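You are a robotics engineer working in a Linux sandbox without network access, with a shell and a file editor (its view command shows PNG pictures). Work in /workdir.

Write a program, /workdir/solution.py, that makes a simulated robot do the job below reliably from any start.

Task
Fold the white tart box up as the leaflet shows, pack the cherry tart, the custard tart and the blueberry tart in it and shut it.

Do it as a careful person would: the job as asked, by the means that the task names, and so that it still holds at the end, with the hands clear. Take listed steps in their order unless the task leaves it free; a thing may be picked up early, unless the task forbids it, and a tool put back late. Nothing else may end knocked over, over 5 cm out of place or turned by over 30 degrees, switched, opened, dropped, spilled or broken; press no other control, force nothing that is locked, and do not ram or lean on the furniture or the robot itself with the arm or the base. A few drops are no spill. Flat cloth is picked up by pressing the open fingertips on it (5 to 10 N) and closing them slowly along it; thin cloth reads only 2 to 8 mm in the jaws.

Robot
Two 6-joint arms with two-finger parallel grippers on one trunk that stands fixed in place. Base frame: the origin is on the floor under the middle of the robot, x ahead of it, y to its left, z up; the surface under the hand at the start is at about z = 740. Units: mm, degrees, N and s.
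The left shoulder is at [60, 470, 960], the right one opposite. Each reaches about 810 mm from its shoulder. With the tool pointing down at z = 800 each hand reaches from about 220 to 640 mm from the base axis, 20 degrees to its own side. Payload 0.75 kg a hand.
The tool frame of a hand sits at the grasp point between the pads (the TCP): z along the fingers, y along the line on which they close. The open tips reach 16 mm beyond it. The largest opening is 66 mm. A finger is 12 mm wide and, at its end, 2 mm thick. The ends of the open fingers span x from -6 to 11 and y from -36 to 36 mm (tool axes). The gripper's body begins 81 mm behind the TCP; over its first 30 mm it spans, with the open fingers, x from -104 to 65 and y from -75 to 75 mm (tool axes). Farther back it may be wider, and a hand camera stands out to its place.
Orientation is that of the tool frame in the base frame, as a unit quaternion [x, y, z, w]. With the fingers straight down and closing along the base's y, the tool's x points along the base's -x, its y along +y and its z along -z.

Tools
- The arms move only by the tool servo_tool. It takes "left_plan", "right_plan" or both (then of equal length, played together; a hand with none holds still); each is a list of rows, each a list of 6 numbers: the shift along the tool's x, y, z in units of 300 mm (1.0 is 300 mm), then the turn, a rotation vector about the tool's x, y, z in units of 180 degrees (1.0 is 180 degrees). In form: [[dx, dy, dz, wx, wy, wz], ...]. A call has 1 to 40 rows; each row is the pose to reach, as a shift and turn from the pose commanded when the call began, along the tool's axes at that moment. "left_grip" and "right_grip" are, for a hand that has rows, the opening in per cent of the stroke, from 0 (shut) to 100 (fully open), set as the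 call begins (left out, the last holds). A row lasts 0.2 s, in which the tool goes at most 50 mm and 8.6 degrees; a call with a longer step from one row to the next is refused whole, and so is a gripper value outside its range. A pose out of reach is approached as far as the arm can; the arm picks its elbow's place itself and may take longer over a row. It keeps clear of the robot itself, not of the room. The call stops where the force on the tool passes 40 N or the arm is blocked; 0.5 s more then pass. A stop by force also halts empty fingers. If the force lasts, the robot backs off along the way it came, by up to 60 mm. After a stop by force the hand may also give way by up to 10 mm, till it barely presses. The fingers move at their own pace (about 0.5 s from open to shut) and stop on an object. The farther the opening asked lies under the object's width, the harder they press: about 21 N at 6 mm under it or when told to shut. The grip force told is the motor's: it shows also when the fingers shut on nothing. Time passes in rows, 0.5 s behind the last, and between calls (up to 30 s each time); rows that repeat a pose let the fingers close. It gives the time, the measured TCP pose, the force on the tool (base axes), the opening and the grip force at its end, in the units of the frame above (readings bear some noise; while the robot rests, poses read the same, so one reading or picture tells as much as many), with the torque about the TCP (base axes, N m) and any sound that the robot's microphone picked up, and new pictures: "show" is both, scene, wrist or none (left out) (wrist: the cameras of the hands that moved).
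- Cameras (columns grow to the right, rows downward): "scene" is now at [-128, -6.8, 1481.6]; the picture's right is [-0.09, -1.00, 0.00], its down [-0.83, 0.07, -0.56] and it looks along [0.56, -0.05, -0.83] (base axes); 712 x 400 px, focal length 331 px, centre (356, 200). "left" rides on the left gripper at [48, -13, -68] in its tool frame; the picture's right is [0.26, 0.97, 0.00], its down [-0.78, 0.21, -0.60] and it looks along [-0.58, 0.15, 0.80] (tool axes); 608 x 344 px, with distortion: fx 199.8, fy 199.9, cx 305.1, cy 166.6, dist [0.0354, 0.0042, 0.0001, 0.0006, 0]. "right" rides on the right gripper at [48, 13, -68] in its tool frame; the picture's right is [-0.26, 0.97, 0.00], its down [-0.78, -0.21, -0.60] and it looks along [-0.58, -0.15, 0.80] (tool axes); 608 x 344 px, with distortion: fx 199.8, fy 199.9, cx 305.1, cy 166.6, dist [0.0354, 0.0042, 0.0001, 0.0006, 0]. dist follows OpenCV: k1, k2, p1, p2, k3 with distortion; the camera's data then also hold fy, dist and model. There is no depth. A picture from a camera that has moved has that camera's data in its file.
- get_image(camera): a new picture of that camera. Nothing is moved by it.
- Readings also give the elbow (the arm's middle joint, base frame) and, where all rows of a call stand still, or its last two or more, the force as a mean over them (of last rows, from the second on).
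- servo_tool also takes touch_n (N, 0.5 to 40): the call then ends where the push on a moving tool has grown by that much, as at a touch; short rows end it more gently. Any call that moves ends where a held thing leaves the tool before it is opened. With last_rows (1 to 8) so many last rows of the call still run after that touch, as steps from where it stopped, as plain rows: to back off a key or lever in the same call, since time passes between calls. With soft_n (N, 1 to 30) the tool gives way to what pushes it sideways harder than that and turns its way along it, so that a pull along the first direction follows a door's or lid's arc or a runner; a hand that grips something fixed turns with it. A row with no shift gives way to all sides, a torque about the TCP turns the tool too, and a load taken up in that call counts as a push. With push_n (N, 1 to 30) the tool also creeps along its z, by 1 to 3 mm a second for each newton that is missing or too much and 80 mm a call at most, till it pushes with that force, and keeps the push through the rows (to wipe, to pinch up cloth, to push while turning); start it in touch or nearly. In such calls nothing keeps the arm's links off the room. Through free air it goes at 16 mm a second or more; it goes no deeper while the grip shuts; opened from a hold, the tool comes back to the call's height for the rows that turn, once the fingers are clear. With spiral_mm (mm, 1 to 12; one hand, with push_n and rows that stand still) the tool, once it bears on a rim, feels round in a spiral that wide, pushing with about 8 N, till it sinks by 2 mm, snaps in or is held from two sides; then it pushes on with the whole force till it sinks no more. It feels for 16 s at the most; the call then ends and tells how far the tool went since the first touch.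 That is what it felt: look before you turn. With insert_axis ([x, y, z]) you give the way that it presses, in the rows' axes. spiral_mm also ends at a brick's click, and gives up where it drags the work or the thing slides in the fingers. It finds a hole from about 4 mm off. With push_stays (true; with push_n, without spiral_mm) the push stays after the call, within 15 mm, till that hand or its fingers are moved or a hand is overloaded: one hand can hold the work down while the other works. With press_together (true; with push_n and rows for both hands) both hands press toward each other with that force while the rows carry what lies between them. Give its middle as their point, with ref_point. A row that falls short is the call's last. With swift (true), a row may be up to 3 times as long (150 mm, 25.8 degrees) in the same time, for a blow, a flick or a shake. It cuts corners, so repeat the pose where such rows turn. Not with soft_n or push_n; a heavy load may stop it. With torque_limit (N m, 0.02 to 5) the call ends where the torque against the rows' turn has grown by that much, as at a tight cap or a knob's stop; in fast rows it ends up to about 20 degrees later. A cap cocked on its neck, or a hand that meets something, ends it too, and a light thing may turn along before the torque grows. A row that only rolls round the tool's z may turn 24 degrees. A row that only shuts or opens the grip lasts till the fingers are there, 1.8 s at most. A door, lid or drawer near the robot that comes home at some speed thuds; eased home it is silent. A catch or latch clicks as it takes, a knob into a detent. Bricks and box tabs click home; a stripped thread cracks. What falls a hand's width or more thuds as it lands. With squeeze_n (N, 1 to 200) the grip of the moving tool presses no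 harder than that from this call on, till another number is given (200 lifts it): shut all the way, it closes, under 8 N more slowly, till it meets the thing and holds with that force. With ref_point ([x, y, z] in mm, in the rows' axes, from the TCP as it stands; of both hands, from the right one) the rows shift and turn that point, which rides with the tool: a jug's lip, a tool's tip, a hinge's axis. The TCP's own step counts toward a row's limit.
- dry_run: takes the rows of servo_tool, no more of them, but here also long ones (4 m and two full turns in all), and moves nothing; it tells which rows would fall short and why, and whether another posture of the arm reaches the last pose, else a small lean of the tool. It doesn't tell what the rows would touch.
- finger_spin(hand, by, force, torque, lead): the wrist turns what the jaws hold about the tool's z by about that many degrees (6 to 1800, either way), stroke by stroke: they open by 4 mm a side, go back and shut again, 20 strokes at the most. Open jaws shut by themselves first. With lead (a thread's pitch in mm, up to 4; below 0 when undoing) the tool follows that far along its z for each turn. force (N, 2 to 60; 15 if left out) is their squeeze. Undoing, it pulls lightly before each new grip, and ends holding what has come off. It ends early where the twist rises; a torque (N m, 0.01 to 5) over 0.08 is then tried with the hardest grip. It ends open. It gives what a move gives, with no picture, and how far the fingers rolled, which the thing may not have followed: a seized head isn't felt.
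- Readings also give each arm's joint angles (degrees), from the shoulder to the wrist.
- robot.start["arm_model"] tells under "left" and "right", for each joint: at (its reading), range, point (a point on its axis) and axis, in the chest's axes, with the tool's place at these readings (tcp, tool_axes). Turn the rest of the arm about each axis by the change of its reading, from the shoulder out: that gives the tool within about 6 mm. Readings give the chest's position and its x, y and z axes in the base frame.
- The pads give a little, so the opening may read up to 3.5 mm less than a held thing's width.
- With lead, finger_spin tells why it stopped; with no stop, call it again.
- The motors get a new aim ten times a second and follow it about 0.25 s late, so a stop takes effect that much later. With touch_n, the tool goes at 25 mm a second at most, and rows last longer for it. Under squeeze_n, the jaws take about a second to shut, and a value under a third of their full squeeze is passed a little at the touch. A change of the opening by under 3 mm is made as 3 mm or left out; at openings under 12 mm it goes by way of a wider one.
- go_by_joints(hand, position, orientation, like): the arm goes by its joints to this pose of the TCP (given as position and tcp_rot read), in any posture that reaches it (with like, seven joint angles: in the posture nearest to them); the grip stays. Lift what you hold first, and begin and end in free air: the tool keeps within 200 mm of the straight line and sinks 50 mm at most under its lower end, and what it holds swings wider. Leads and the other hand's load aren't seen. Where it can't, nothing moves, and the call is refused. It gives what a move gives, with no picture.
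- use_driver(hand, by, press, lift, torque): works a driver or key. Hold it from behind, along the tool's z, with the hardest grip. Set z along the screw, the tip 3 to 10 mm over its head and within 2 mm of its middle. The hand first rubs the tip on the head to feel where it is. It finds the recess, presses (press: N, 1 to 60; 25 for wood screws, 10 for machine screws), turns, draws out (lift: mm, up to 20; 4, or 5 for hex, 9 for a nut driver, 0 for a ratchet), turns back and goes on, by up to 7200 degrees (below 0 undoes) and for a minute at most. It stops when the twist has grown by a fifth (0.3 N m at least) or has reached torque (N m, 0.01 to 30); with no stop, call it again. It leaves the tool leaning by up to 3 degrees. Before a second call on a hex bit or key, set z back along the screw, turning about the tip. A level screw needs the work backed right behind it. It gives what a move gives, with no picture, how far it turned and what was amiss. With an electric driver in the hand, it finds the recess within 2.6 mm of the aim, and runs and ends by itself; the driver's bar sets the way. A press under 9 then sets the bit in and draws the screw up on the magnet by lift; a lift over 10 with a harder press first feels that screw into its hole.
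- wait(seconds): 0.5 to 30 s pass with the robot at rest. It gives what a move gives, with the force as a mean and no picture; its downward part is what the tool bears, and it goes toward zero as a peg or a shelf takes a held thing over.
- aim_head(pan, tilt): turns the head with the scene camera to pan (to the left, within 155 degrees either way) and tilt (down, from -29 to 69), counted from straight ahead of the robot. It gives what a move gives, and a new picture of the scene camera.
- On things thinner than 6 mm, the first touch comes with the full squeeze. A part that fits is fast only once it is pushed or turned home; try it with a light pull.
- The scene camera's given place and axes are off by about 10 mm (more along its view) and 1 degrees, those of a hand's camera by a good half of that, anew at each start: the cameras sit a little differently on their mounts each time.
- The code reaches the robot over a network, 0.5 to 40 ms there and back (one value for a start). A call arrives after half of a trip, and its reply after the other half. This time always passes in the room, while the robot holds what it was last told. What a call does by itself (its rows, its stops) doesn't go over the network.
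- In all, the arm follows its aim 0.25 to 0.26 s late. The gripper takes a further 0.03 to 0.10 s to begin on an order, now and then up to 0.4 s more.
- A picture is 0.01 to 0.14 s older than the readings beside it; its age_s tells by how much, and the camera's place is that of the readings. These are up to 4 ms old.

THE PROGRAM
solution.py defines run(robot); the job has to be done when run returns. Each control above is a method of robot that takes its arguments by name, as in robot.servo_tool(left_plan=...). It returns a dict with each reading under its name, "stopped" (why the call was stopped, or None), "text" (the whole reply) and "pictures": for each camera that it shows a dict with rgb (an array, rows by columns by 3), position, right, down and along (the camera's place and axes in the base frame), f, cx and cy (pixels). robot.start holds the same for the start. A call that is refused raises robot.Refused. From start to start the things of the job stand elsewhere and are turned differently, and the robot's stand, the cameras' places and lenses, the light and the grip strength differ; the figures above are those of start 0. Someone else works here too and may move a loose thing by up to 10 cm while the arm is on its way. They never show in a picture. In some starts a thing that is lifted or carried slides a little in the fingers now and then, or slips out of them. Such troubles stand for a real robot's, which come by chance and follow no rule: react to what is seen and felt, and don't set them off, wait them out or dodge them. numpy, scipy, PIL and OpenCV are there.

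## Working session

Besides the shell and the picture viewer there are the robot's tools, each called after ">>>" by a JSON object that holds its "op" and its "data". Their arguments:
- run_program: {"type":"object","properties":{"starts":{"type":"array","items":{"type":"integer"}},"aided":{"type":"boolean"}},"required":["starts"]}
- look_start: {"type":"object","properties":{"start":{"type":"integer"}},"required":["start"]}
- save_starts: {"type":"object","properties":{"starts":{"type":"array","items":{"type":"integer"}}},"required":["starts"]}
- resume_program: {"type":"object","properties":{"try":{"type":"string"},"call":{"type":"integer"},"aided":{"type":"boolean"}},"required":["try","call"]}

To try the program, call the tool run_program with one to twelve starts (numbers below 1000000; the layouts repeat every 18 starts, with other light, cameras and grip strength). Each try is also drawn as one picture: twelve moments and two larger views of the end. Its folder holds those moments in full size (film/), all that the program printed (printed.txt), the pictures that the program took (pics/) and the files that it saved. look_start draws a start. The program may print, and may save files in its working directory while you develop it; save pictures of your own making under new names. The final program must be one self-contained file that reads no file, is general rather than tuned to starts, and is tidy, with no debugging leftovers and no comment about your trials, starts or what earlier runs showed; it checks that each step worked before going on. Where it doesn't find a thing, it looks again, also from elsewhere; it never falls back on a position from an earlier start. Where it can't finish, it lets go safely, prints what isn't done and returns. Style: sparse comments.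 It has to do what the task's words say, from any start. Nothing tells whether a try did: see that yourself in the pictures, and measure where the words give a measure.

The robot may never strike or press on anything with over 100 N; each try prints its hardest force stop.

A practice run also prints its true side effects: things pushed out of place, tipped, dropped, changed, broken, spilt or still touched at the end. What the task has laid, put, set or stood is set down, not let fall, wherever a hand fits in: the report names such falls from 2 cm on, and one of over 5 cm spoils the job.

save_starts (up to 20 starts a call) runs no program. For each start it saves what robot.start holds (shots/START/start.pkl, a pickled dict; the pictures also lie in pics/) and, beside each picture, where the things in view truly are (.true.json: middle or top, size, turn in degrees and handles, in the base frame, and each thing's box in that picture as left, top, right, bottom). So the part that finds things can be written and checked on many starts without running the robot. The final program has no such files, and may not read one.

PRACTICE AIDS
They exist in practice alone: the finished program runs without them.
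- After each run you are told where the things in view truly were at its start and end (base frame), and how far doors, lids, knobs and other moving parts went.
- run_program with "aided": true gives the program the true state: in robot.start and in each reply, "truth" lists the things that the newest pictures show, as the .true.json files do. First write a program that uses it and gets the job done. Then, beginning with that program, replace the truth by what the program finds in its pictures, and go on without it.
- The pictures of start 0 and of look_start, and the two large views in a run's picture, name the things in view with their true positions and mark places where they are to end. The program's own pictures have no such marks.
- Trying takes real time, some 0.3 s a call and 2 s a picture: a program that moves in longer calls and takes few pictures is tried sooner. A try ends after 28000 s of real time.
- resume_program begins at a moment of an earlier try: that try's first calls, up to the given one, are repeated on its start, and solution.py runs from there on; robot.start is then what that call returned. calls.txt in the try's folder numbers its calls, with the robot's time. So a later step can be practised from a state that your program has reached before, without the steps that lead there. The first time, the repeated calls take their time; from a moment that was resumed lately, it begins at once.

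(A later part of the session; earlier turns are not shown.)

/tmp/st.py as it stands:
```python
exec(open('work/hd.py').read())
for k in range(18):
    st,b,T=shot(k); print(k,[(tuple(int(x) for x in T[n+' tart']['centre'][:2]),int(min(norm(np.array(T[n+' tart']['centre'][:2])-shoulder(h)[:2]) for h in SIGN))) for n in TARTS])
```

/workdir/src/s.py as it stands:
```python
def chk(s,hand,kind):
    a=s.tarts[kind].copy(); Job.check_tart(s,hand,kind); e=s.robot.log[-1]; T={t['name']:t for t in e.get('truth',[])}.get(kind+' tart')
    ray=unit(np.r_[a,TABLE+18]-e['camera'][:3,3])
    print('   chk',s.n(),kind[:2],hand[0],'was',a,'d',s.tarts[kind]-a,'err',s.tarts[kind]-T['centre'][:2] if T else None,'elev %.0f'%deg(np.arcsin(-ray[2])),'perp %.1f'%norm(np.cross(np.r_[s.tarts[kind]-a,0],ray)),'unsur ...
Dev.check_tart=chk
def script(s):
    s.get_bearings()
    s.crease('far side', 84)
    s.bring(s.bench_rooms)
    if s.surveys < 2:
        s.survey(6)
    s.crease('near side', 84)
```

View /tmp/leaf.png

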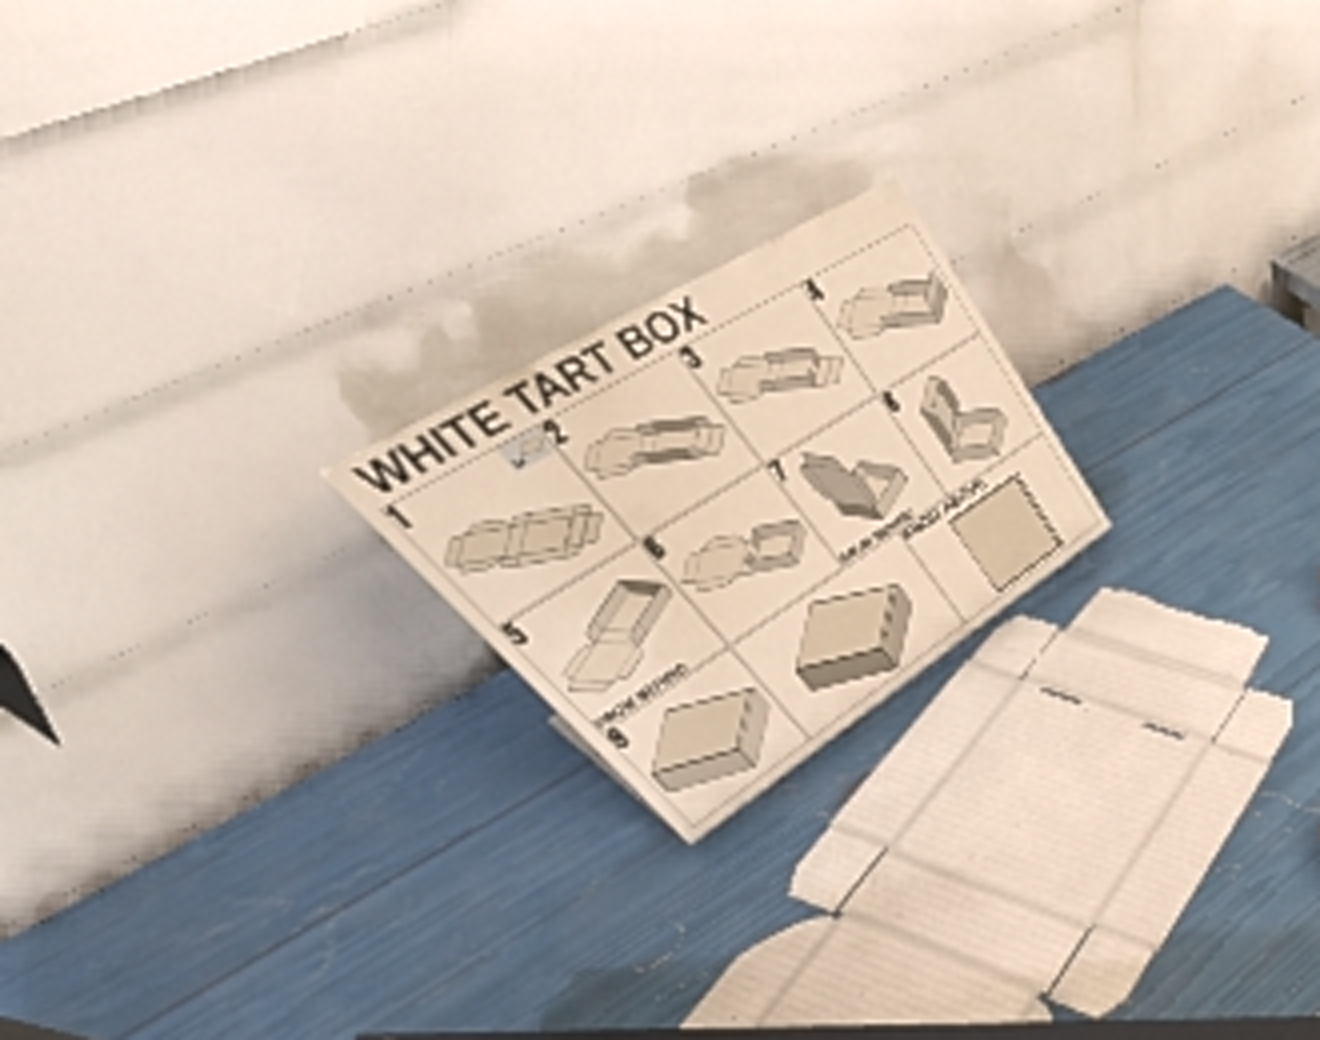

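View /tmp/m.png

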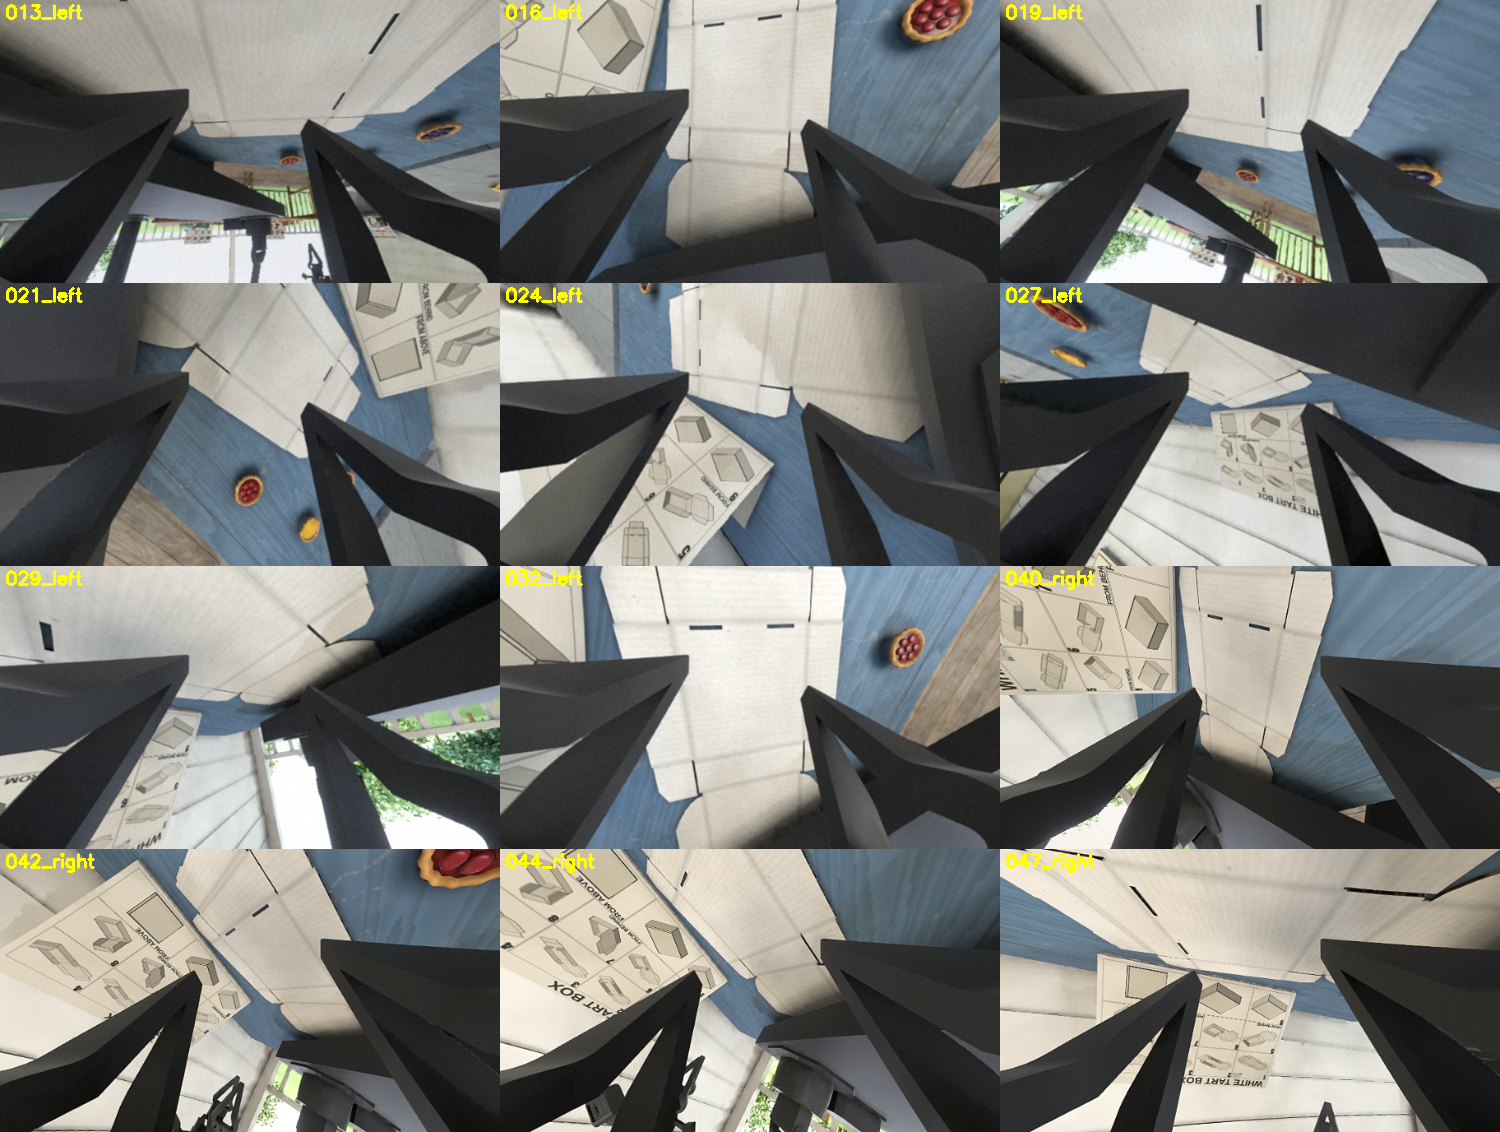

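```bash
cd /workdir
cat src/b_box.py; cat work/mk.sh; cat src/dev.py; cat work/s_normal.py
```

```text
# ---------------------------------------------------------------- the box

# Blank frame: origin under the middle of the base, x to the front wall, y to the far side.
CARD = 3.


def mirrored(half):
    half = np.array(half, float)
    return np.vstack([half, half[::-1] * [1, -1]])


def make_panels():
    """name: (parent, crease frame with y outward, outline on the flat blank)"""
    def crease(x, y, outward):
        return pose(rz(outward - 90), [x, y, CARD / 2])

    panels = {
        'base': (None, None, mirrored([(89.1, 84), (-89, 84)])),
        'front': ('base', crease(89.1, 0, 0), mirrored([(142.3, 85.2), (89.1, 85.2)])),
        'top': ('front', crease(142.3, 0, 0), mirrored([(149, 81.3), (142.3, 81.3)])),
        'inner': ('top', crease(149, 0, 0),
                  mirrored([(200, 27), (203, 30), (203, 61), (200, 64), (200, 78.6), (149, 81.3)])),
        'back': ('base', crease(-89, 0, 180), mirrored([(-89, 84), (-142, 84)])),
        'lid': ('back', crease(-142, 0, 180), mirrored([(-142, 79.4), (-310.4, 79.4)])),
        'flap': ('lid', crease(-310.4, 0, 180), mirrored([(-310.4, 75), (-356, 63.5)]))}
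    side = np.array([(86.3, 84), (86.3, 137.2), (-86.3, 137.2), (-86.3, 84)])
    ear = np.array([(85.7, 87), (145.7, 87), (145.7, 125.3), (125.5, 135.1), (85.7, 135.1)])
    wing = np.array([(-148.5, 79.4), (-150, 87), (-158, 99.5), (-174, 112), (-197.5, 124.7), (-286.5, 124.7),
                     (-304, 79.4)])
    for name, s in (('near', -1), ('far', 1)):
        panels[name + ' side'] = ('base', crease(0, 84 * s, 90 * s), (side * [1, s])[::s])
        panels[name + ' wing'] = ('lid', crease(-242, 79.4 * s, 90 * s), (wing * [1, s])[::s])
        for end, e in (('front', 1), ('back', -1)):
            panels['%s %s ear' % (name, end)] = (name + ' side', crease(85.7 * e, 111 * s, 90 - 90 * e),
                                                 (ear * [e, s])[::e * s])
    return panels


PANELS = make_panels()
CREASES = list(PANELS)[1:]
LOCKED = {'front': 90., 'top': 81., 'inner': 98., 'near side': 90., 'far side': 90., 'near front ear': 90.,
          'far front ear': 90.}


def length_of(name):
    _, crease, outline = PANELS[name]
    return tf(inv(crease), np.c_[outline, np.zeros(len(outline))])[:, 1].max()


def along_outline(outline, spacing):
    return np.vstack([np.linspace(a, b, int(norm(b - a) / spacing) + 1, endpoint=False)
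                      for a, b in zip(outline, np.roll(outline, -1, 0))])


RIMS = {name: along_outline(np.c_[p[2], np.full(len(p[2]), CARD / 2)], 12) for name, p in PANELS.items()}


class Box:
    def __init__(self, base, angle=()):
        self.base = base
        self.angle = dict.fromkeys(CREASES, 0.)
        self.angle.update(angle)

    def slack(self):
        """By how much each crease may have moved by itself."""
        locked = self.angle['inner'] > 85
        return np.array([.01 if abs(a) < 1 or locked and name in LOCKED else 2. for name, a in self.angle.items()])

    def frames(self):
        """For each panel, the pose that takes it from the flat blank to the room."""
        out = {'base': self.base}
        for name in CREASES:
            parent, crease, _ = PANELS[name]
            out[name] = out[parent] @ crease @ pose(rx(self.angle[name])) @ inv(crease)
        return out

    def crease(self, name):
        return self.frames()[PANELS[name][0]] @ PANELS[name][1]

    def corners(self):
        return [tf(F, np.c_[PANELS[name][2], np.full(len(PANELS[name][2]), CARD / 2)])
                for name, F in self.frames().items()]

    def rims(self, but=()):
        return np.vstack([tf(F, RIMS[name]) for name, F in self.frames().items() if name not in but])


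def span(name, low, high):
    return [{name: angle} for angle in np.arange(low, high + 1, 4.)]
# mk.sh [try call]...
cd /workdir; cat src/a_base.py src/b_box.py src/c_see.py src/d_plan.py src/e_job.py src/dev.py src/x1.py src/s.py > solution.py
python3 - "$@" >> solution.py <<'P'
import pickle,base64,sys,numpy as np
a=sys.argv[1:]
def sig(r): return [float(x) for x in (r['left_position']+r['right_position'] if 'left_position' in r else list(list(r['pictures'].values())[0]['rgb'][::7,::7].mean((0,1)))*2)]
for t,c in zip(a[::2],a[1::2]):
    c,m=(c.split(':')*2)[:2]
    L=pickle.load(open('runs/%s/log.pkl'%t,'rb')); M=pickle.load(open('runs/%s/marks.pkl'%t,'rb')); off=M.get('off',0)
    print('STATES.append((%r,%s,%r,%r))'%(base64.b64encode(M[int(m)]),c,sig(L[int(c)-off]),t))
P
python3 -m py_compile solution.py


# ======== development hooks
import pickle, time
np.set_printoptions(precision=1, suppress=True, linewidth=220)
CAL8={'left':[0.92,1.39,-0.8,-3.39,0.55,-0.51, 0,-0.07,-0.03,0.22,0.05,0.32, -2.41,0.33,0.6,-0.31,0.16,0.21],
      'right':[-1.31,1.1,-1.33,2.53,1.46,-1.46, 0,-0.06,0.19,-0.44,0.33,0.22, -3.43,4.5,3.38,0.02,-0.72,-0.36]}
TRUE={'front':'front wall','top':'wall top','inner':'inner wall','back':'back wall','lid':'lid','flap':'lid flap'}
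for n_,t_ in (('near','left'),('far','right')):
    TRUE.update({n_+' side':t_+' side',n_+' wing':t_+' lid wing',n_+' front ear':t_+' front ear',n_+' back ear':t_+' back ear'})
def short(n): return ''.join(w[0] for w in n.split()) if ' ' in n else n[:3]
def true_box(things,box):
    th={t['name']:t for t in things}; src=[];dst=[]
    for n,t in TRUE.items():
        t=th.get('white tart box '+t)
        if t: box.angle[n]=t['now']
    if box.angle['top']>60 and box.angle['front']==0: box.angle['front']=90.
    b0=box.base; box.base=np.eye(4); F=box.frames(); box.base=b0
    for n in ('front','back','near side','far side','top','inner','lid','flap'):
        t=th.get('white tart box '+TRUE[n])
        if t and PANELS[n][0]=='base':
            src.append(tf(F[n],PANELS[n][1][:3,3])[:2]); dst.append(t['pivot'][:2])
    if 'white tart box' in th: src.append([0,0]); dst.append(th['white tart box']['centre'][:2])
    if len(src)>1:
        s=np.array(src,float)@[1,1j]; d=np.array(dst,float)@[1,1j]; a=np.angle(((d-d.mean())*np.conj(s-s.mean())).sum()); c=d.mean()-s.mean()*np.exp(1j*a)
        box.base=flat_pose(c.real,c.imag,deg(a))
    return th
def say(box): return '(%.1f %.1f %.1f) '%(*box.base[:2,3],yaw_of(box.base))+' '.join('%s=%.0f'%(short(n),a) for n,a in box.angle.items() if abs(a)>.6)
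class Spy:
    """wraps the robot: logs all replies"""
    def __init__(s,robot): s.r=robot; s.start=robot.start; s.log=[dict(robot.start)]; s.Refused=robot.Refused; s.job=None
    def __getattr__(s,name):
        def call(**kw):
            r=getattr(s.r,name)(**kw); e=dict(r); e['call']=name; s.log.append(e)
            if s.job: e['cal']={h:a.cal.copy() for h,a in s.job.arm.items()}; e['goal']={h:a.goal for h,a in s.job.arm.items()}
            n=[l[:170] for l in r.get('text','').split('\n') if not l.startswith(('stops so','clock','left_','right_','chest','head','left joints','right joints','scene','left cam','right cam'))]
            if n and name!='get_image' or r.get('stopped') or r.get('sound'): print('  NOTE',len(s.log)-1,*[l.split('; the comm')[0].split('(the read')[0] for l in n])
            return r
        return call
    def save(s): pickle.dump(s.log,open('log.pkl','wb'))
def script(s): s.do()
```

```bash
cd /workdir && cat src/x1.py; cat work/st.py; wc work/fake.py src/c_see.py; cat work/fake.py
```

```text
import base64, zlib
STATE=None; STATES=[]
class Dev(Job):
    mend=False; depth=0
    def n(s): return len(s.robot.log)-1
    def truth(s,things=None):
        b=Box(s.box.base,s.last if hasattr(s,'last') else ()); th=true_box(things or s.robot.get_image(camera='scene')['truth'],b); s.last=dict(b.angle); return b,th
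    def sight(s,name):
        n=len(s.calibration.sights); super().sight(name); s.robot.log[-1]['tag']='sight'
        if len(s.calibration.sights)==n: print('  sight rejected',name,s.n())
    def view(s,name,slack=None):
        v=super().view(name,slack); e=s.robot.log[-1]; e['camera']=v.camera
        if s.box: e['box']=(s.box.base,dict(s.box.angle))
        if name=='scene': s.scene_i=s.n()
        return v
    def follow(s,start,views,guesses):
        r=super().follow(start,views,guesses); s.share=r[0]; s.robot.log[s.scene_i]['guesses']=[[dict(x) for x in g] for g in guesses]; return r
    def look(s,*g):
        v=super().look(*g); e=s.robot.log[s.scene_i]; e['tag']='look'; e['views']=len(v)
        if not e.get('truth'):
            if g: print('#',s.scene_i,say(s.box))
            return v
        b,th=s.truth(e['truth']); D=inv(b.base)@s.box.base; d=np.r_[s.box.base[:2,3]-b.base[:2,3],yaw_of(D)]; e['true']=(b.base,dict(b.angle))
        bad={n:s.box.angle[n] for n in CREASES if abs(s.box.angle[n]-b.angle[n])>4 and 'white tart box '+TRUE[n] in th}
        jump=not hasattr(s,'d0') or abs(d-s.d0).max()>1.5; s.d0=d
        if g or bad or jump or s.share<.55: print('#',s.scene_i,'(%.0f %.0f %.0f)'%(*b.base[:2,3],yaw_of(b.base)),*['%s=%.0f'%(short(n),b.angle[n]) for n in CREASES if any(n in x[0] for x in g)],'err',d,'sh%.2f'%s.share,*['SAW %s=%.0f/%.0f'%(short(n),a,b.angle[n]) for n,a in bad.items()])
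        if s.mend: s.box.angle.update({n:b.angle[n] for n,a in bad.items() if abs(a-b.angle[n])>8})
        return v
    def peek(s,tag):
        if not s.robot.start.get('truth'): return
        b,th=s.truth(); s.robot.log[-1]['tag']=tag; D=inv(s.box.base)@b.base; R=b.base[:3,:3].T
        print('   ',s.n(),tag,'d(%.0f %.0f %.1f)'%(*D[:2,3],yaw_of(D)),*['%s=%.0f'%(short(n),a) for n,a in b.angle.items() if abs(a-s.box.angle[n])>1.5],*['%s F%s m%s w%.0f/%.0f'%(h[0],(R@a.force).round(),(R@s.miss(h)).round(),a.width,a.grip_force) for h,a in s.arm.items() if not s.parked(h)])
    def find_tarts(s):
        super().find_tarts(); e=s.robot.log[s.scene_i]
        if e.get('truth'):
            T={t['name']:t for t in e['truth']}; d={k[:2]:(c-T[k+' tart']['centre'][:2]).round() for k,c in s.tarts.items() if k+' tart' in T}
            if max(norm(x) for x in d.values())>5: print('  tarts off',s.n(),d)
    def carry(s,kind,hand,pick,put):
        print('  carry',s.n(),kind,hand,tf(pick,PAD)[:2].round(),'->',tf(put,PAD)[:2].round(),'slants',[round(deg(np.arccos(-T[2,2]))) for T in (pick,put)]); super().carry(kind,hand,pick,put)
    def set_down(s,hand,T,above=24):
        if not 40<s.arm[hand].width<48: print('    w',s.arm[hand].width)
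        super().set_down(hand,T,above)
    def slide(s,r): print('  slide',s.n(),'to (%.0f %.0f %.0f)'%(*r[-1][:2,3],yaw_of(r[-1]))); super().slide(r)
    def drag(s,r): print('  drag',s.n(),'to (%.0f %.0f %.0f)'%(*r[-1][:2,3],yaw_of(r[-1]))); super().drag(r)
    def survey(s,n):
        if STATE and (s.box.angle['near side']>3 or len(s.calibration.places)>2): return
        print('  survey',s.n(),say(s.box)); super().survey(n)
    def get_bearings(s):
        if not STATE: super().get_bearings()
    def bring(s,*a):
        if not (STATE and not s.depth): super().bring(*a)
    def see_to(s,what,done,*a,**k):
        if done(): return
        s.mark(what); s.depth+=1
        try: super().see_to(what,done,*a,**k)
        finally: s.depth-=1
    def pack_tarts(s): s.mark('pack'); super().pack_tarts()
    def tuck_flap(s,t): s.peek('tipped'); super().tuck_flap(t); s.peek('tucked')
    def mark(s,what):
        n=s.n()+(STATE[1] if STATE else 0); print('==',n,what,'t%.0f'%(time.time()-s.t0))
        c=s.calibration
        s.marks[n]=zlib.compress(pickle.dumps(dict(arm={h:dict(a.__dict__) for h,a in s.arm.items()},cal=(c.head,c.mounts,c.places,c.sights),box=(s.box.base,dict(s.box.angle)),
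            room=(s.room.outline,np.float16(s.room.edge),np.float16(s.room.obstacle)),tarts=dict(s.tarts),more=dict(axes=dict(s.axes),unsure=set(s.unsure),clicks=s.clicks),lean=s.room.lean)))
    def restore(s,blob):
        d=pickle.loads(zlib.decompress(base64.b64decode(blob))); c=s.calibration
        for h in SIGN: s.arm[h].__dict__.update(d['arm'][h])
        c.head,c.mounts,c.places,c.sights=d['cal']; s.box=Box(*d['box']); s.tarts=d['tarts']; s.last=dict(s.box.angle)
        s.room.outline=d['room'][0]; s.room.edge,s.room.obstacle=map(np.float32,d['room'][1:]); s.room.lean=d.get('lean',np.array([.3,0,0]))
        s.__dict__.update(d.get('more',dict(axes={k:UP for k in TARTS},unsure=set(),clicks=2)))
def run(robot):
    global STATE
    r=Spy(robot); st=r.start
    if STATES:
        sg=list(st['left_position'])+list(st['right_position']) if 'left_position' in st else list(list(st['pictures'].values())[0]['rgb'][::7,::7].mean((0,1)))*2
        STATE=min(STATES,key=lambda x:norm(np.subtract(x[2],sg))); print('state',STATE[3],STATE[1])
    if STATE: Calibration.__init__=lambda s,arms,start: setattr(s,'arms',arms)
    if 'left_position' not in r.start: Arm.read0,Arm.read=Arm.read,lambda s,x: s.read0(x) if 'left_position' in x else None
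    j=Dev(r); r.job=j; j.t0=time.time(); j.marks={'off':STATE[1] if STATE else 0}
    if STATE: j.restore(STATE[0])
    try: script(j)
    except Failed as e: print('FAILED',e)
    finally: r.save(); pickle.dump(j.marks,open('marks.pkl','wb')); print('calls',j.n(),'real',round(time.time()-j.t0))
import zlib
exec(open('work/fake.py').read().split("def ev(k)")[0])
def load(run,mark):
    M=pickle.load(open('runs/%s/marks.pkl'%run,'rb')); d=pickle.loads(zlib.decompress(M[mark]))
    s=Q(int(run.split('start')[1])%18); s.box=Box(*d['box']); s.tarts=d['tarts']; s.true={k:v.copy() for k,v in s.tarts.items()}
    s.room.outline=d['room'][0]; s.room.edge,s.room.obstacle=map(np.float32,d['room'][1:]); s.room.lean=d['lean']; s.__dict__.update(d['more'])
    return s
   97   513  7191 work/fake.py
  404  2667 20305 src/c_see.py
  501  3180 27496 total
import sys,types,io,contextlib
exec(open('work/hd.py').read())
for f in ('d_plan','e_job'): exec(compile(open('/workdir/src/%s.py'%f).read(),'/workdir/src/%s.py'%f,'exec'))
class Q(Job):
    # seed 0: exact; seeds 1..99: creep and vision noise; from 100: layout shaken too
    def __init__(s,k,seed=0):
        Mover.__init__=lambda s,r: None; Calibration.__init__=lambda *a: None
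        s.arm={h:Arm(h) for h in SIGN}; s.clicks=0; super().__init__(types.SimpleNamespace(start=None)); s.robot=types.SimpleNamespace(Refused=KeyboardInterrupt)
        st,b,T=shot(k); s.box=b; s.out=[]; s.worst={}; s.what='start'; s.rng=np.random.default_rng(seed*100+k); s.seed=seed; s.n=0
        for h,a in s.arm.items(): a.goal=PARK[h]; a.width=66; a.grip_force=0; a.q=ik(h,a.goal)
        p=st['pictures']['scene']; v=View(p,told_pose(p),(15,1.5)); fit(Box(b.base),[v],np.r_[[.001]*3,b.slack()],(12,8,4,3,2))
        if PARKED.get(k): v=View(*PARKED[k],(1,1))
        d=shift(*s.noise(4,2),0); v.camera=d@v.camera; b.base=d@b.base
        s.room.add_table(v,b); s.room.add_leaflet(v,b)
        s.true={n:np.array(T[n+' tart']['centre'][:2])+d[:2,3] for n in TARTS}
        if seed>=100:
            for _ in range(200):
                B=shift(*s.noise(30,2),0)@b.base@pose(rz(s.noise(7,1)[0])); c={n:x+s.noise(35,2) for n,x in s.true.items()}; cl=s.clearance([Box(B)]); P=np.array(list(c.values()))
                if s.gap_at(B)>-10 and s.room.support(Box(B).rims())>-5 and s.room.grid.read(cl,P).min()>35 and s.room.support(P)>35 and stretch(P).max()<690 and P[:,0].min()>260 and s.room.gap(np.c_[P,[TABLE]*3])>50 and min(norm(P-np.roll(P,1,0),axis=1))>65:
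                    b.base=B; s.true=c; break
        s.out.append('[%.0f %.0f %.0f]'%(*b.base[:2,3],yaw_of(b.base))+' '.join('%s(%.0f,%.0f)'%(n[:2],*x) for n,x in s.true.items())+' |')
    def noise(s,sd,n): return s.rng.normal(0,sd*(s.seed>0),n)
    def creep(s,sd=4): s.box.base=shift(*s.noise(sd,2),0)@s.box.base@pose(rz(s.noise(.6,1)[0]))
    def wait(s,t): pass
    def shove(s,n):
        if n!='near side' or not __import__('os').environ.get('PUSH'): return
        for _ in range(int(s.rng.uniform(5,14))):
            s.box.base=s.box.base@shift(0,2,0); cl=s.clearance([s.box])
            for k in s.true:
                if s.room.grid.read(cl,s.true[k])[0]<24: s.true[k]=s.true[k]+2*s.box.base[:2,1]; s.out.append('!'+k[:2])
    def anchor(s): pass
    def get_bearings(s): s.calibration.places=[]; s.survey(8); s.find_tarts()
    def survey(s,n): s.clear_hands(); s.calibration.places.append(s.box.base[:3,3].copy()); s.surveys+=1; s.out.append('SV')
    def view(s,n): pass
    def look(s,*a): pass
    def follow(s,b,*a): return 1,s.box
    def peek(s,*a): pass
    def meddle(s,k):
        for _ in range(50):
            a=s.rng.uniform(0,360); p=s.true[k]+s.rng.uniform(50,100)*np.array([cos(a),sin(a)])
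            if s.room.support(p)>30 and p[0]>230 and s.room.gap([*p,TABLE])>38 and s.room.grid.read(s.clearance([s.box]),p)[0]>30 and all(norm(p-c)>58 for o,c in s.true.items() if o!=k):
                s.true[k]=p; s.out.append('*%s(%.0f,%.0f)'%(k[:2],*p)); return
    def check_tart(s,h,k):
        if __import__('os').environ.get('MOVE') and s.arm[h].width>65 and not s.packed(k):
            s.comes=getattr(s,'comes',0)+1
            if not hasattr(s,'when'): s.when=2*s.rng.integers(0,7 if s.room.obstacle.min()<0 and s.room.gap([600,300,TABLE])<150 else 3)+1
            if s.comes==s.when: s.meddle(k)
        super().check_tart(h,k)
    def note_tarts(s,v,kinds,*a):
        for k in kinds: s.tarts[k]=s.true[k].copy(); s.axes[k]=UP; s.unsure=s.unsure-{k}
    def settle(s,*a): pass
    def insist(s,*a,**k): pass
    def box_at(s,b):
        inn=[k for k in s.tarts if s.packed(k)]; super().box_at(b); s.true.update({k:s.tarts[k].copy() for k in inn})
    def carry(s,kind,hand,pick,put):
        s.n+=1; s.out.append('%s:%s(%.0f,%.0f)%d/%d'%(kind[:2],hand[0],*tf(put,PAD)[:2],*[round(deg(np.arccos(-T[2,2]))) for T in (pick,put)])); super().carry(kind,hand,pick,put); s.true[kind]=tf(put,PAD)[:2]+s.noise(2.5,2)
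    def set_down(s,h,T,above=24):
        if not above and s.arm[h].width==45:
            k=min(s.true,key=lambda k:norm(s.true[k]-tf(T,PAD)[:2])); s.true[k]=s.true[k]+tf(T,PAD)[:2]-tf(s.pick,PAD)[:2]; s.out.append('IN:%s%s(%.0f,%.0f)'%(k[:2],h[0],*s.true[k]))
        super().set_down(h,T,above)
    def pinch(s,k,h,T): s.pick=T; super().pinch(k,h,T)
    def moved(s,r,t): s.box_at(r[-1]); s.creep(2); s.out.append('%s[%.0f %.0f %.0f g%.0f]'%(t,*r[-1][:2,3],yaw_of(r[-1]),min(s.gap_at(b) for b in r)+18))
    def slide(s,r): super().slide(r); s.moved(r,'')
    def drag(s,r): super().drag(r); s.moved(r,'drag')
    def see_to(s,what,*a,**k): s.what=what; s.out.append(''.join(w[0] for w in what.split()[2:]).upper()); super().see_to(what,*a,**k)
    def lift_edge(s,h,n,q): super().lift_edge(h,n,q); s.box.angle.update({'inner':18} if n=='inner' else {n:28}); s.creep(); s.shove(n)
    def fold_over(s,h,n): super().fold_over(h,n); s.box.angle[n]=(90+s.noise(2,1)[0]) if n!='flap' else 60; s.creep(2); s.box.angle.update({e:-36. for e in CREASES if PANELS[e][0]==n}); s.shove(n)
    def twist_ear(s,h,n): super().twist_ear(h,n); s.box.angle[n]=87; s.creep(2); return True
    def lift_lid(s): super().lift_lid(); s.box.angle['back']=18; s.creep(1)
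    def seat_tabs(s,t): super().seat_tabs(t); s.clicks=2; s.creep(2)
    def pack_tarts(s): s.what='pack'; s.out.append('P'); super().pack_tarts()
    def go(s,h,*path,grip=None,press=None,squeeze_n=None,**k):
        a=s.arm[h]
        if grip is not None: a.width=45 if squeeze_n==3 else grip
        if press is not None: a.press=press
        for T in divide(a.goal,path,30,10):
            q=ik(h,T)
            if q is None: raise Failed('REACH')
            P=tf(T,block_points(hand_blocks(h,a.width)))
            for t,m in (('j',min((q-Q_MIN).min(),(Q_MAX-q).min(),q[4]-8,q[2]-20)-3),('deck',block_gap(DECK,P)-12),('leaf',s.room.gap(P)-10)):
                if m<s.worst.get((s.what,t),0): s.worst[s.what,t]=m
        a.goal=T; a.q=q
PARKED=pickle.load(open('work/parked.pkl','rb'))
def ev(a):
    t=time.time(); s=Q(*a); f=io.StringIO(); bad=''
    with contextlib.redirect_stdout(f):
        s.do()
    msgs=f.getvalue().split('\n')[:-1]; bad=''.join(m for m in msgs if 'Not done' in m); msgs=[m for m in msgs if not m.startswith(('Not done','The box is'))]; w={'%s %s'%k:round(v) for k,v in s.worst.items() if v<-2}
    return a,bad,s.n,'%d:%d t%.0f '%(*a,time.time()-t)+' '.join(s.out)[:700]+' '+bad+('\n      '+str(w) if w else '')+''.join('\n      %dx %s'%(msgs.count(m),m) for m in dict.fromkeys(msgs)),len(msgs)
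if __name__=='__main__':
    import multiprocessing as mp
    # fake.py seeds layouts [-v]
    seeds=eval('[%s]'%sys.argv[1]) if len(sys.argv)>1 else [0]; ks=eval('[%s]'%sys.argv[2]) if len(sys.argv)>2 else range(18); R=[]
    for r in mp.Pool(int(__import__('os').environ.get('NP',2))).imap(ev,[(k,sd) for sd in seeds for k in ks]):
        R.append(r)
        if r[1] or r[4] or '-v' in sys.argv: print(r[3],flush=True)
    print('failed',[r[0] for r in R if r[1]],'of',len(R),'carries',np.mean([r[2] for r in R]))
```

```bash
cd /workdir && cat work/hd.py; sed -n 1,215p src/c_see.py
```

```text
import pickle,json,glob,sys,time
for f in ('a_base','b_box','c_see','dev'): exec(compile(open('/workdir/src/%s.py'%f).read(),f,'exec'))
def draw(view,box,crop=None,sc=3,reach=2):
    im=view.lens['rgb'][:,:,::-1].copy(); e=Edges(view,box,reach); off,w=e.nearest(); u=view.project(e.points)
    if crop is None:
        a=np.clip(u.min(0)-15,0,None).astype(int); b=(u.max(0)+15).astype(int); crop=(a[0],a[1],b[0],b[1])
    im=cv2.resize(im[crop[1]:crop[3],crop[0]:crop[2]],None,fx=sc,fy=sc,interpolation=cv2.INTER_CUBIC)
    for p,o,ww,ol in zip(u,off,w,e.outline):
        cv2.circle(im,tuple(np.int32(((p-crop[:2]+.5)*sc-.5)*16)),16,((0,160,0) if ol else (255,0,255)) if ww>0 and abs(o)<1 else (0,0,255),-1,cv2.LINE_AA,4)
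    return im
def sheet(ims,n,name='work/a.png'):
    h=max(i.shape[0] for i in ims); w=max(i.shape[1] for i in ims)
    ims=[cv2.copyMakeBorder(i,0,h-i.shape[0],0,w-i.shape[1],0) for i in ims]; ims+=[ims[0]*0]*(-len(ims)%n)
    cv2.imwrite(name,np.vstack([np.hstack(ims[j:j+n]) for j in range(0,len(ims),n)]))
def shot(k):
    st=pickle.load(open(f'shots/{k}/start.pkl','rb'))
    th=[t for f in glob.glob(f'shots/{k}/pics/*.true.json') for t in json.load(open(f))['things']]
    b=Box(np.eye(4)); T=true_box(th,b); return st,b,T


# ---------------------------------------------------------------- pictures

def told_pose(picture):
    u, _, vt = np.linalg.svd(np.c_[picture['right'], picture['down'], picture['along']])
    return pose(u @ vt, picture['position'])


def nudge(x):
    return pose(rotv(x[3:]), x[:3])


def disc(radius):
    return cv2.getStructuringElement(cv2.MORPH_ELLIPSE, (2 * radius + 1,) * 2)


class View:
    """A picture and the pose of its camera, which is known within `slack` (mm, degrees)."""

    def __init__(self, picture, camera, slack):
        self.lens, self.camera, self.slack = picture, camera, np.repeat(slack, 3)
        rgb = cv2.GaussianBlur(np.float32(picture['rgb']), (0, 0), .6)
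        total = rgb.sum(2) + 10
        tint, green = (rgb[..., 2] - rgb[..., 0]) / total, rgb[..., 1] / total - 1 / 3
        pale = (abs(tint + .025) < .07) & (abs(green) < .025)
        level = np.percentile(np.append(total[pale], 500), 93)
        self.rgb = rgb / np.median(np.vstack([rgb[pale & (total > .85 * level)], [level / 3] * 3]), 0)
        light = self.rgb.mean(2)
        self.tint = (self.rgb[..., 2] - self.rgb[..., 0]) / (3 * light + .05)
        self.table = (self.tint > .07) & (light > .2)
        dark = np.uint8((light < .42) & ~self.table)
        size = 1 if picture['f'] > 220 else 3
        self.hidden = cv2.dilate(cv2.morphologyEx(dark, cv2.MORPH_OPEN, disc(size)), disc(2)) > 0
        self.card = (light > .42) & (abs(self.tint) < .06)
        self.floor = (self.tint < -.06) & (light > .2)

    def project(self, P):
        Q, lens = tf(inv(self.camera), P), self.lens
        x, y = np.moveaxis(Q[..., :2] / np.maximum(Q[..., 2:], 1), -1, 0)
        k1, k2, p1, p2, k3 = lens.get('dist', np.zeros(5))
        r2 = np.minimum(x * x + y * y, 9)
        d = 1 + r2 * (k1 + r2 * (k2 + r2 * k3))
        x, y = x * d + 2 * p1 * x * y + p2 * (r2 + 2 * x * x), y * d + p1 * (r2 + 2 * y * y) + 2 * p2 * x * y
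        return np.stack([lens['f'] * x + lens['cx'], lens.get('fy', lens['f']) * y + lens['cy']], -1) - .5

    def sample(self, image, u, outside=0):
        return map_coordinates(np.float32(image), [u[..., 1], u[..., 0]], order=1, cval=outside)

    def shows(self, P):
        """Whether some points all lie within the picture."""
        return self.sample(np.ones(self.card.shape), self.project(P)).min() > 0

    def overhead(self, image, grid, z=CARD):
        """An image redrawn as seen from above, for things at height z."""
        u = np.float32(self.project(np.dstack([grid.points, np.full(grid.shape, TABLE + z)])))
        return cv2.remap(np.float32(image), u[..., 0], u[..., 1], cv2.INTER_LINEAR)


class Grid:
    """Square cells on the table."""

    def __init__(self, centre, half, cell):
        steps = np.arange(-int(half / cell), int(half / cell) + 1) * cell
        self.points = np.stack(np.meshgrid(steps, steps), -1) + np.asarray(centre, float)[:2]
        self.shape, self.cell = self.points.shape[:2], cell

    def index(self, P):
        return (np.asarray(P)[..., :2] - self.points[0, 0]) / self.cell

    def paint(self, polygons):
        mask = np.zeros(self.shape, np.uint8)
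        for P in polygons:
            cv2.fillPoly(mask, [np.int32(self.index(P) * 16)], 1, shift=4)
        return mask

    def distance(self, mask):
        """How far each cell lies outside a mask; negative inside."""
        outside, inside = (cv2.distanceTransform(np.uint8(m), cv2.DIST_L2, 5) for m in (mask == 0, mask > 0))
        return np.clip(outside - inside, -999, 999) * self.cell

    def read(self, field, P):
        i = self.index(np.reshape(P, (-1, np.shape(P)[-1])))
        return map_coordinates(field, [i[:, 1], i[:, 0]], order=1, mode='nearest')


# ---------------------------------------------------------------- seeing the box

def make_marks():
    """Points along all panel rims: panel, place, outward direction, and whether the rim is a cut edge."""
    marks = []
    for i, (name, (_, _, outline)) in enumerate(PANELS.items()):
        creases = [c for n, (parent, c, _) in PANELS.items() if c is not None and name in (n, parent)]
        for a, b in zip(outline, np.roll(outline, -1, 0)):
            out = unit([a[1] - b[1], b[0] - a[0], 0]) * -np.sign(cv2.contourArea(np.float32(outline), True))
            cut = not any(abs(tf(inv(c), [[*a, 0], [*b, 0]])[:, 1]).max() < 1 for c in creases)
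            n = int(norm(b - a) / 6)
            marks += [(i, *(a + (b - a) * (k + .5) / n), CARD / 2, *out, cut) for k in range(n)]
    marks = np.array(marks)
    return marks[:, 0].astype(int), marks[:, 1:4], marks[:, 4:7], marks[:, 7] > 0


def make_borders(outline):
    """Lines (a, b, c) round a panel, with a x + b y + c positive outside."""
    hull = cv2.convexHull(np.float32(outline))[:, 0]
    out = np.array([unit(d[::-1] * [1, -1]) for d in np.roll(hull, -1, 0) - hull])
    return np.c_[out, -(out * hull).sum(1)]


def hangs_on(name, crease):
    return name is not None and (name == crease or hangs_on(PANELS[name][0], crease))


MARK_PANEL, MARK_PLACE, MARK_OUT, MARK_CUT = make_marks()
BORDERS = [make_borders(p[2]) for p in PANELS.values()]
MOVES = np.array([[hangs_on(name, crease) for crease in CREASES] for name in PANELS])


def first_hit(frames, eye, P, own):
    """How far beyond P the rays from the eye first meet a panel other than their own."""
    ray = P - eye
    length, hit = norm(ray, axis=1), np.full(len(P), np.inf)
    for i, (F, border) in enumerate(zip(frames, BORDERS)):
        e, d = tf(inv(F), eye), ray @ F[:3, :3]
        t = (CARD / 2 - e[2]) / (d[:, 2] + 1e-9)
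        inside = ((e[:2] + t[:, None] * d[:, :2]) @ border[:, :2].T + border[:, 2]).max(1) < .5
        hit = np.where(inside & (t > 0) & (own != i), np.minimum(hit, (t - 1) * length), hit)
    return hit


class Edges:
    """The rims that a view should show of a box, and how much of an edge there is at offsets across them."""

    def __init__(self, view, box, reach):
        frames, eye = np.array(list(box.frames().values())), view.camera[:3, 3]
        F = frames[MARK_PANEL]
        middle = np.einsum('nij,nj->ni', F[:, :3, :3], MARK_PLACE) + F[:, :3, 3]
        out = np.einsum('nij,nj->ni', F[:, :3, :3], MARK_OUT)
        face = F[:, :3, 2] * np.sign(((eye - middle) * F[:, :3, 2]).sum(1))[:, None] * CARD / 2
        P = middle + face
        u = view.project(P)
        slope = np.stack([view.project(P + d) - u for d in np.eye(3)], 1)
        along = np.einsum('ni,nij->nj', np.cross(out, face), slope)
        across = along[:, ::-1] * [1, -1] / (norm(along, axis=1, keepdims=True) + 1e-9)
        across *= np.sign(np.einsum('ni,nij,nj->n', out, slope, across))[:, None]
        slope = np.einsum('nij,nj->ni', slope, across)
        scale = norm(slope, axis=1) + 1e-9
        cut = np.maximum(-2 * (face * slope).sum(1), 0) * MARK_CUT
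        way = slope / scale[:, None] ** 2
        behind = first_hit(frames, eye, P + way * (cut + 2)[:, None], MARK_PANEL)
        on_card = behind < np.inf
        seen = ((first_hit(frames, eye, P, MARK_PANEL) > -4) & (MARK_CUT | ~on_card) & (behind > 7)
                & (tf(inv(view.camera), P)[:, 2] > 30) & (view.sample(view.hidden, u, 1) < .5))
        self.panel, self.points, self.slope = MARK_PANEL[seen], P[seen], slope[seen]
        self.weight = np.minimum(norm(along, axis=1)[seen], 1) ** .5
        self.offsets = np.arange(-reach, reach + .1, .5)
        u, across, cut, on_card = u[seen, None], across[seen, None], cut[seen, None], on_card[seen, None]

        def at(image, offset, outside=0):
            return view.sample(image, u + across * (self.offsets + offset)[..., None], outside)

        red = view.rgb[..., 0]
        step = at(red, -1) - at(red, 1)
        line = np.minimum(at(red, -1.5), at(red, cut + 1.5)) - at(red, cut / 2)
        shade = abs(at(red, cut / 2 - 1) - at(red, cut / 2 + 1)) * (cut < 1.6) * np.where(cut > .4, .6, 1)
        clear = (at(view.hidden, -1, 1) + at(view.hidden, cut + 1, 1) < .5) * (1 - at(view.table, -2.5))
        ground = np.maximum(at(view.table, cut + 2.5), .8 * at(view.floor, cut + 2.5))
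        self.strength = clear * np.where(on_card, np.maximum(line * (cut > .4), shade) / .12, step / .25 * ground)
        self.outline = ~on_card[:, 0]
        self.astray = at(view.table, -2.5)[:, len(self.offsets) // 2]
        self.spills = at(view.card, cut + 2.5)[:, len(self.offsets) // 2] * self.outline

    def score(self):
        return self.weight @ (np.clip(self.strength.max(1), 0, 1) - .3 - .7 * self.astray - .4 * self.spills)

    def nearest(self):
        """The offset of the best edge across each rim point, and the weight that it deserves."""
        s, rows = self.strength, np.arange(len(self.points))
        k = (np.minimum(s, 1 + s / 4) * (1 - .4 * (self.offsets / self.offsets[-1]) ** 2))[:, 1:-1].argmax(1) + 1
        before, peak, after = s[rows, k - 1], s[rows, k], s[rows, k + 1]
        offset = self.offsets[k] + np.clip(.25 * (before - after) / np.minimum(before - 2 * peak + after, -1e-6),
                                           -.5, .5)
        good = (peak > .35) & (np.minimum(before, after) > .4 * peak)
        return offset, good * np.minimum(peak, 1) * self.weight * np.where(self.outline, 1, .6)


def fit(box, views, slack, reaches=(4, 3, 2, 2)):
    """Move the box, its creases and the cameras, each within its slack, until the rims lie on the pictures' edges.
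    Gives what the pictures tell about these (an information matrix), and the share of the rims that were found."""
    slack = np.concatenate([slack] + [view.slack for view in views])
    moved, first = np.zeros(len(slack)), 3 + len(CREASES)
    for reach in reaches:
        rows, offsets, weights, expected = [], [], [], 1e-9
        creases = np.array([box.crease(name) for name in CREASES])
        for i, view in enumerate(views):
            edges = Edges(view, box, reach)
            g, P, C = edges.slope, edges.points, view.camera
            J = np.zeros((len(P), len(slack)))
            J[:, :2], J[:, 2] = g[:, :2], rad(np.cross(P - box.base[:3, 3], g)[:, 2])
            turns = np.cross(creases[:, :3, 0], P[:, None] - creases[:, :3, 3])
            J[:, 3:first] = rad((turns * g[:, None]).sum(2)) * MOVES[edges.panel]
            J[:, first + 6 * i:first + 6 * i + 6] = -np.c_[g @ C[:3, :3], rad(np.cross(P - C[:3, 3], g) @ C[:3, :3])]
            offset, weight = edges.nearest()
            rows.append(J), offsets.append(offset), weights.append(weight)
            expected += (edges.weight * np.where(edges.outline, 1, .6)).sum()
        J, offsets, weights = np.vstack(rows), np.concatenate(offsets), np.concatenate(weights)
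        x = np.zeros(len(slack))
        for spread in np.geomspace(reach / 2, max(.6, reach / 6), 5):
            w = weights / (1 + ((offsets - J @ x) / spread) ** 2) / max(1, reach / 4) ** 2
            told = J.T @ (J * w[:, None])
            x = np.linalg.solve(told + np.diag(slack ** -2.), J.T @ (w * offsets) - moved / slack ** 2)
        moved += x
        box.base = shift(x[0], x[1], 0) @ box.base @ pose(rz(x[2]))
        for name, turn in zip(CREASES, x[3:]):
            box.angle[name] += turn
```

```bash
cd /workdir && export OMP_NUM_THREADS=1 && time python3 work/fake.py 0 0,1,2,3,4,5,8,12 -v 2>&1 | cut -c1-420
```

```text
0:0 t18 [405 266 -23]ch(355,37) cu(522,-59) bl(615,45) | SV FS bl:l(560,65)42/42 cu:r(590,-190)16/16 ch:r(545,-255)8/8 bl:l(635,160)24/24 [435 20 -70 g28] SV NS IW FFE [395 -30 -82 g93] NFE FW FBE NBE FW NW [435 -15 -82 g86] F BW [415 -15 -76 g106] P ch:r(381,16)8/8 cu:r(398,-52)8/8 bl:l(442,-8)24/24 L 
1:0 t5 [388 39 -96]ch(397,-339) cu(274,-266) bl(498,-368) | SV FS SV NS IW FFE NFE FW FBE NBE FW NW F BW P ch:r(366,80)24/24 cu:r(358,10)8/8 bl:r(415,36)16/16 L 
2:0 t5 [395 27 -72]ch(568,-279) cu(444,-247) bl(316,-269) | SV FS SV NS IW FFE cu:r(365,-310)8/8 [395 -30 -82 g78] NFE FW FBE NBE FW NW [435 -15 -82 g100] F BW P ch:r(404,19)24/24 cu:r(414,-50)8/8 bl:r(463,-11)8/8 L 
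3:0 t18 [462 34 -107]ch(267,-274) cu(369,-310) bl(545,-369) | SV FS drag[382 94 -107 g49] [435 20 -70 g50] SV NS IW FFE [395 -30 -82 g50] NFE FW FBE NBE FW NW [435 -15 -82 g115] F BW P ch:r(404,19)24/24 cu:r(414,-50)8/8 bl:r(463,-11)8/8 L 
4:0 t18 [437 5 -99]ch(396,-294) cu(588,-271) bl(295,-316) | SV FS drag[377 45 -99 g107] [435 20 -70 g124] SV NS IW FFE [395 -30 -82 g124] NFE FW ch:r(360,-300)8/8 FBE NBE FW NW [435 -15 -82 g184] F BW P ch:r(404,19)24/24 cu:r(414,-50)8/8 bl:r(463,-11)8/8 L 
5:0 t17 [316 259 -57]ch(455,-103) cu(569,186) bl(546,27) | SV FS ch:r(590,-190)8/8 bl:l(565,85)24/24 [435 20 -70 g74] SV NS IW FFE [395 -30 -82 g79] NFE FW FBE NBE FW NW [435 -15 -82 g75] F BW [415 -15 -76 g86] P ch:r(381,16)8/8 cu:l(398,-52)16/16 bl:l(442,-8)24/24 L 
8:0 t16 [397 5 -94]ch(278,-252) cu(487,-296) bl(589,-265) | SV FS drag[377 25 -94 g81] [435 20 -70 g56] SV NS IW FFE [395 -30 -82 g56] NFE FW cu:r(515,-280)8/8 FBE NBE FW NW [435 -15 -82 g110] F BW P ch:r(404,19)24/24 cu:r(414,-50)8/8 bl:r(463,-11)8/8 L 
12:0 t17 [417 -8 -93]ch(585,-252) cu(325,-323) bl(498,-298) | SV FS drag[377 12 -93 g92] [435 20 -70 g57] SV NS IW FFE [395 -30 -82 g57] NFE FW bl:r(520,-300)8/8 FBE NBE FW NW [435 -15 -82 g121] F BW P ch:r(404,19)24/24 cu:r(414,-50)8/8 bl:r(463,-11)8/8 L 
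failed [] of 8 carries 4.25
real	1m2.261s
user	1m53.465s
sys	0m0.185s
```

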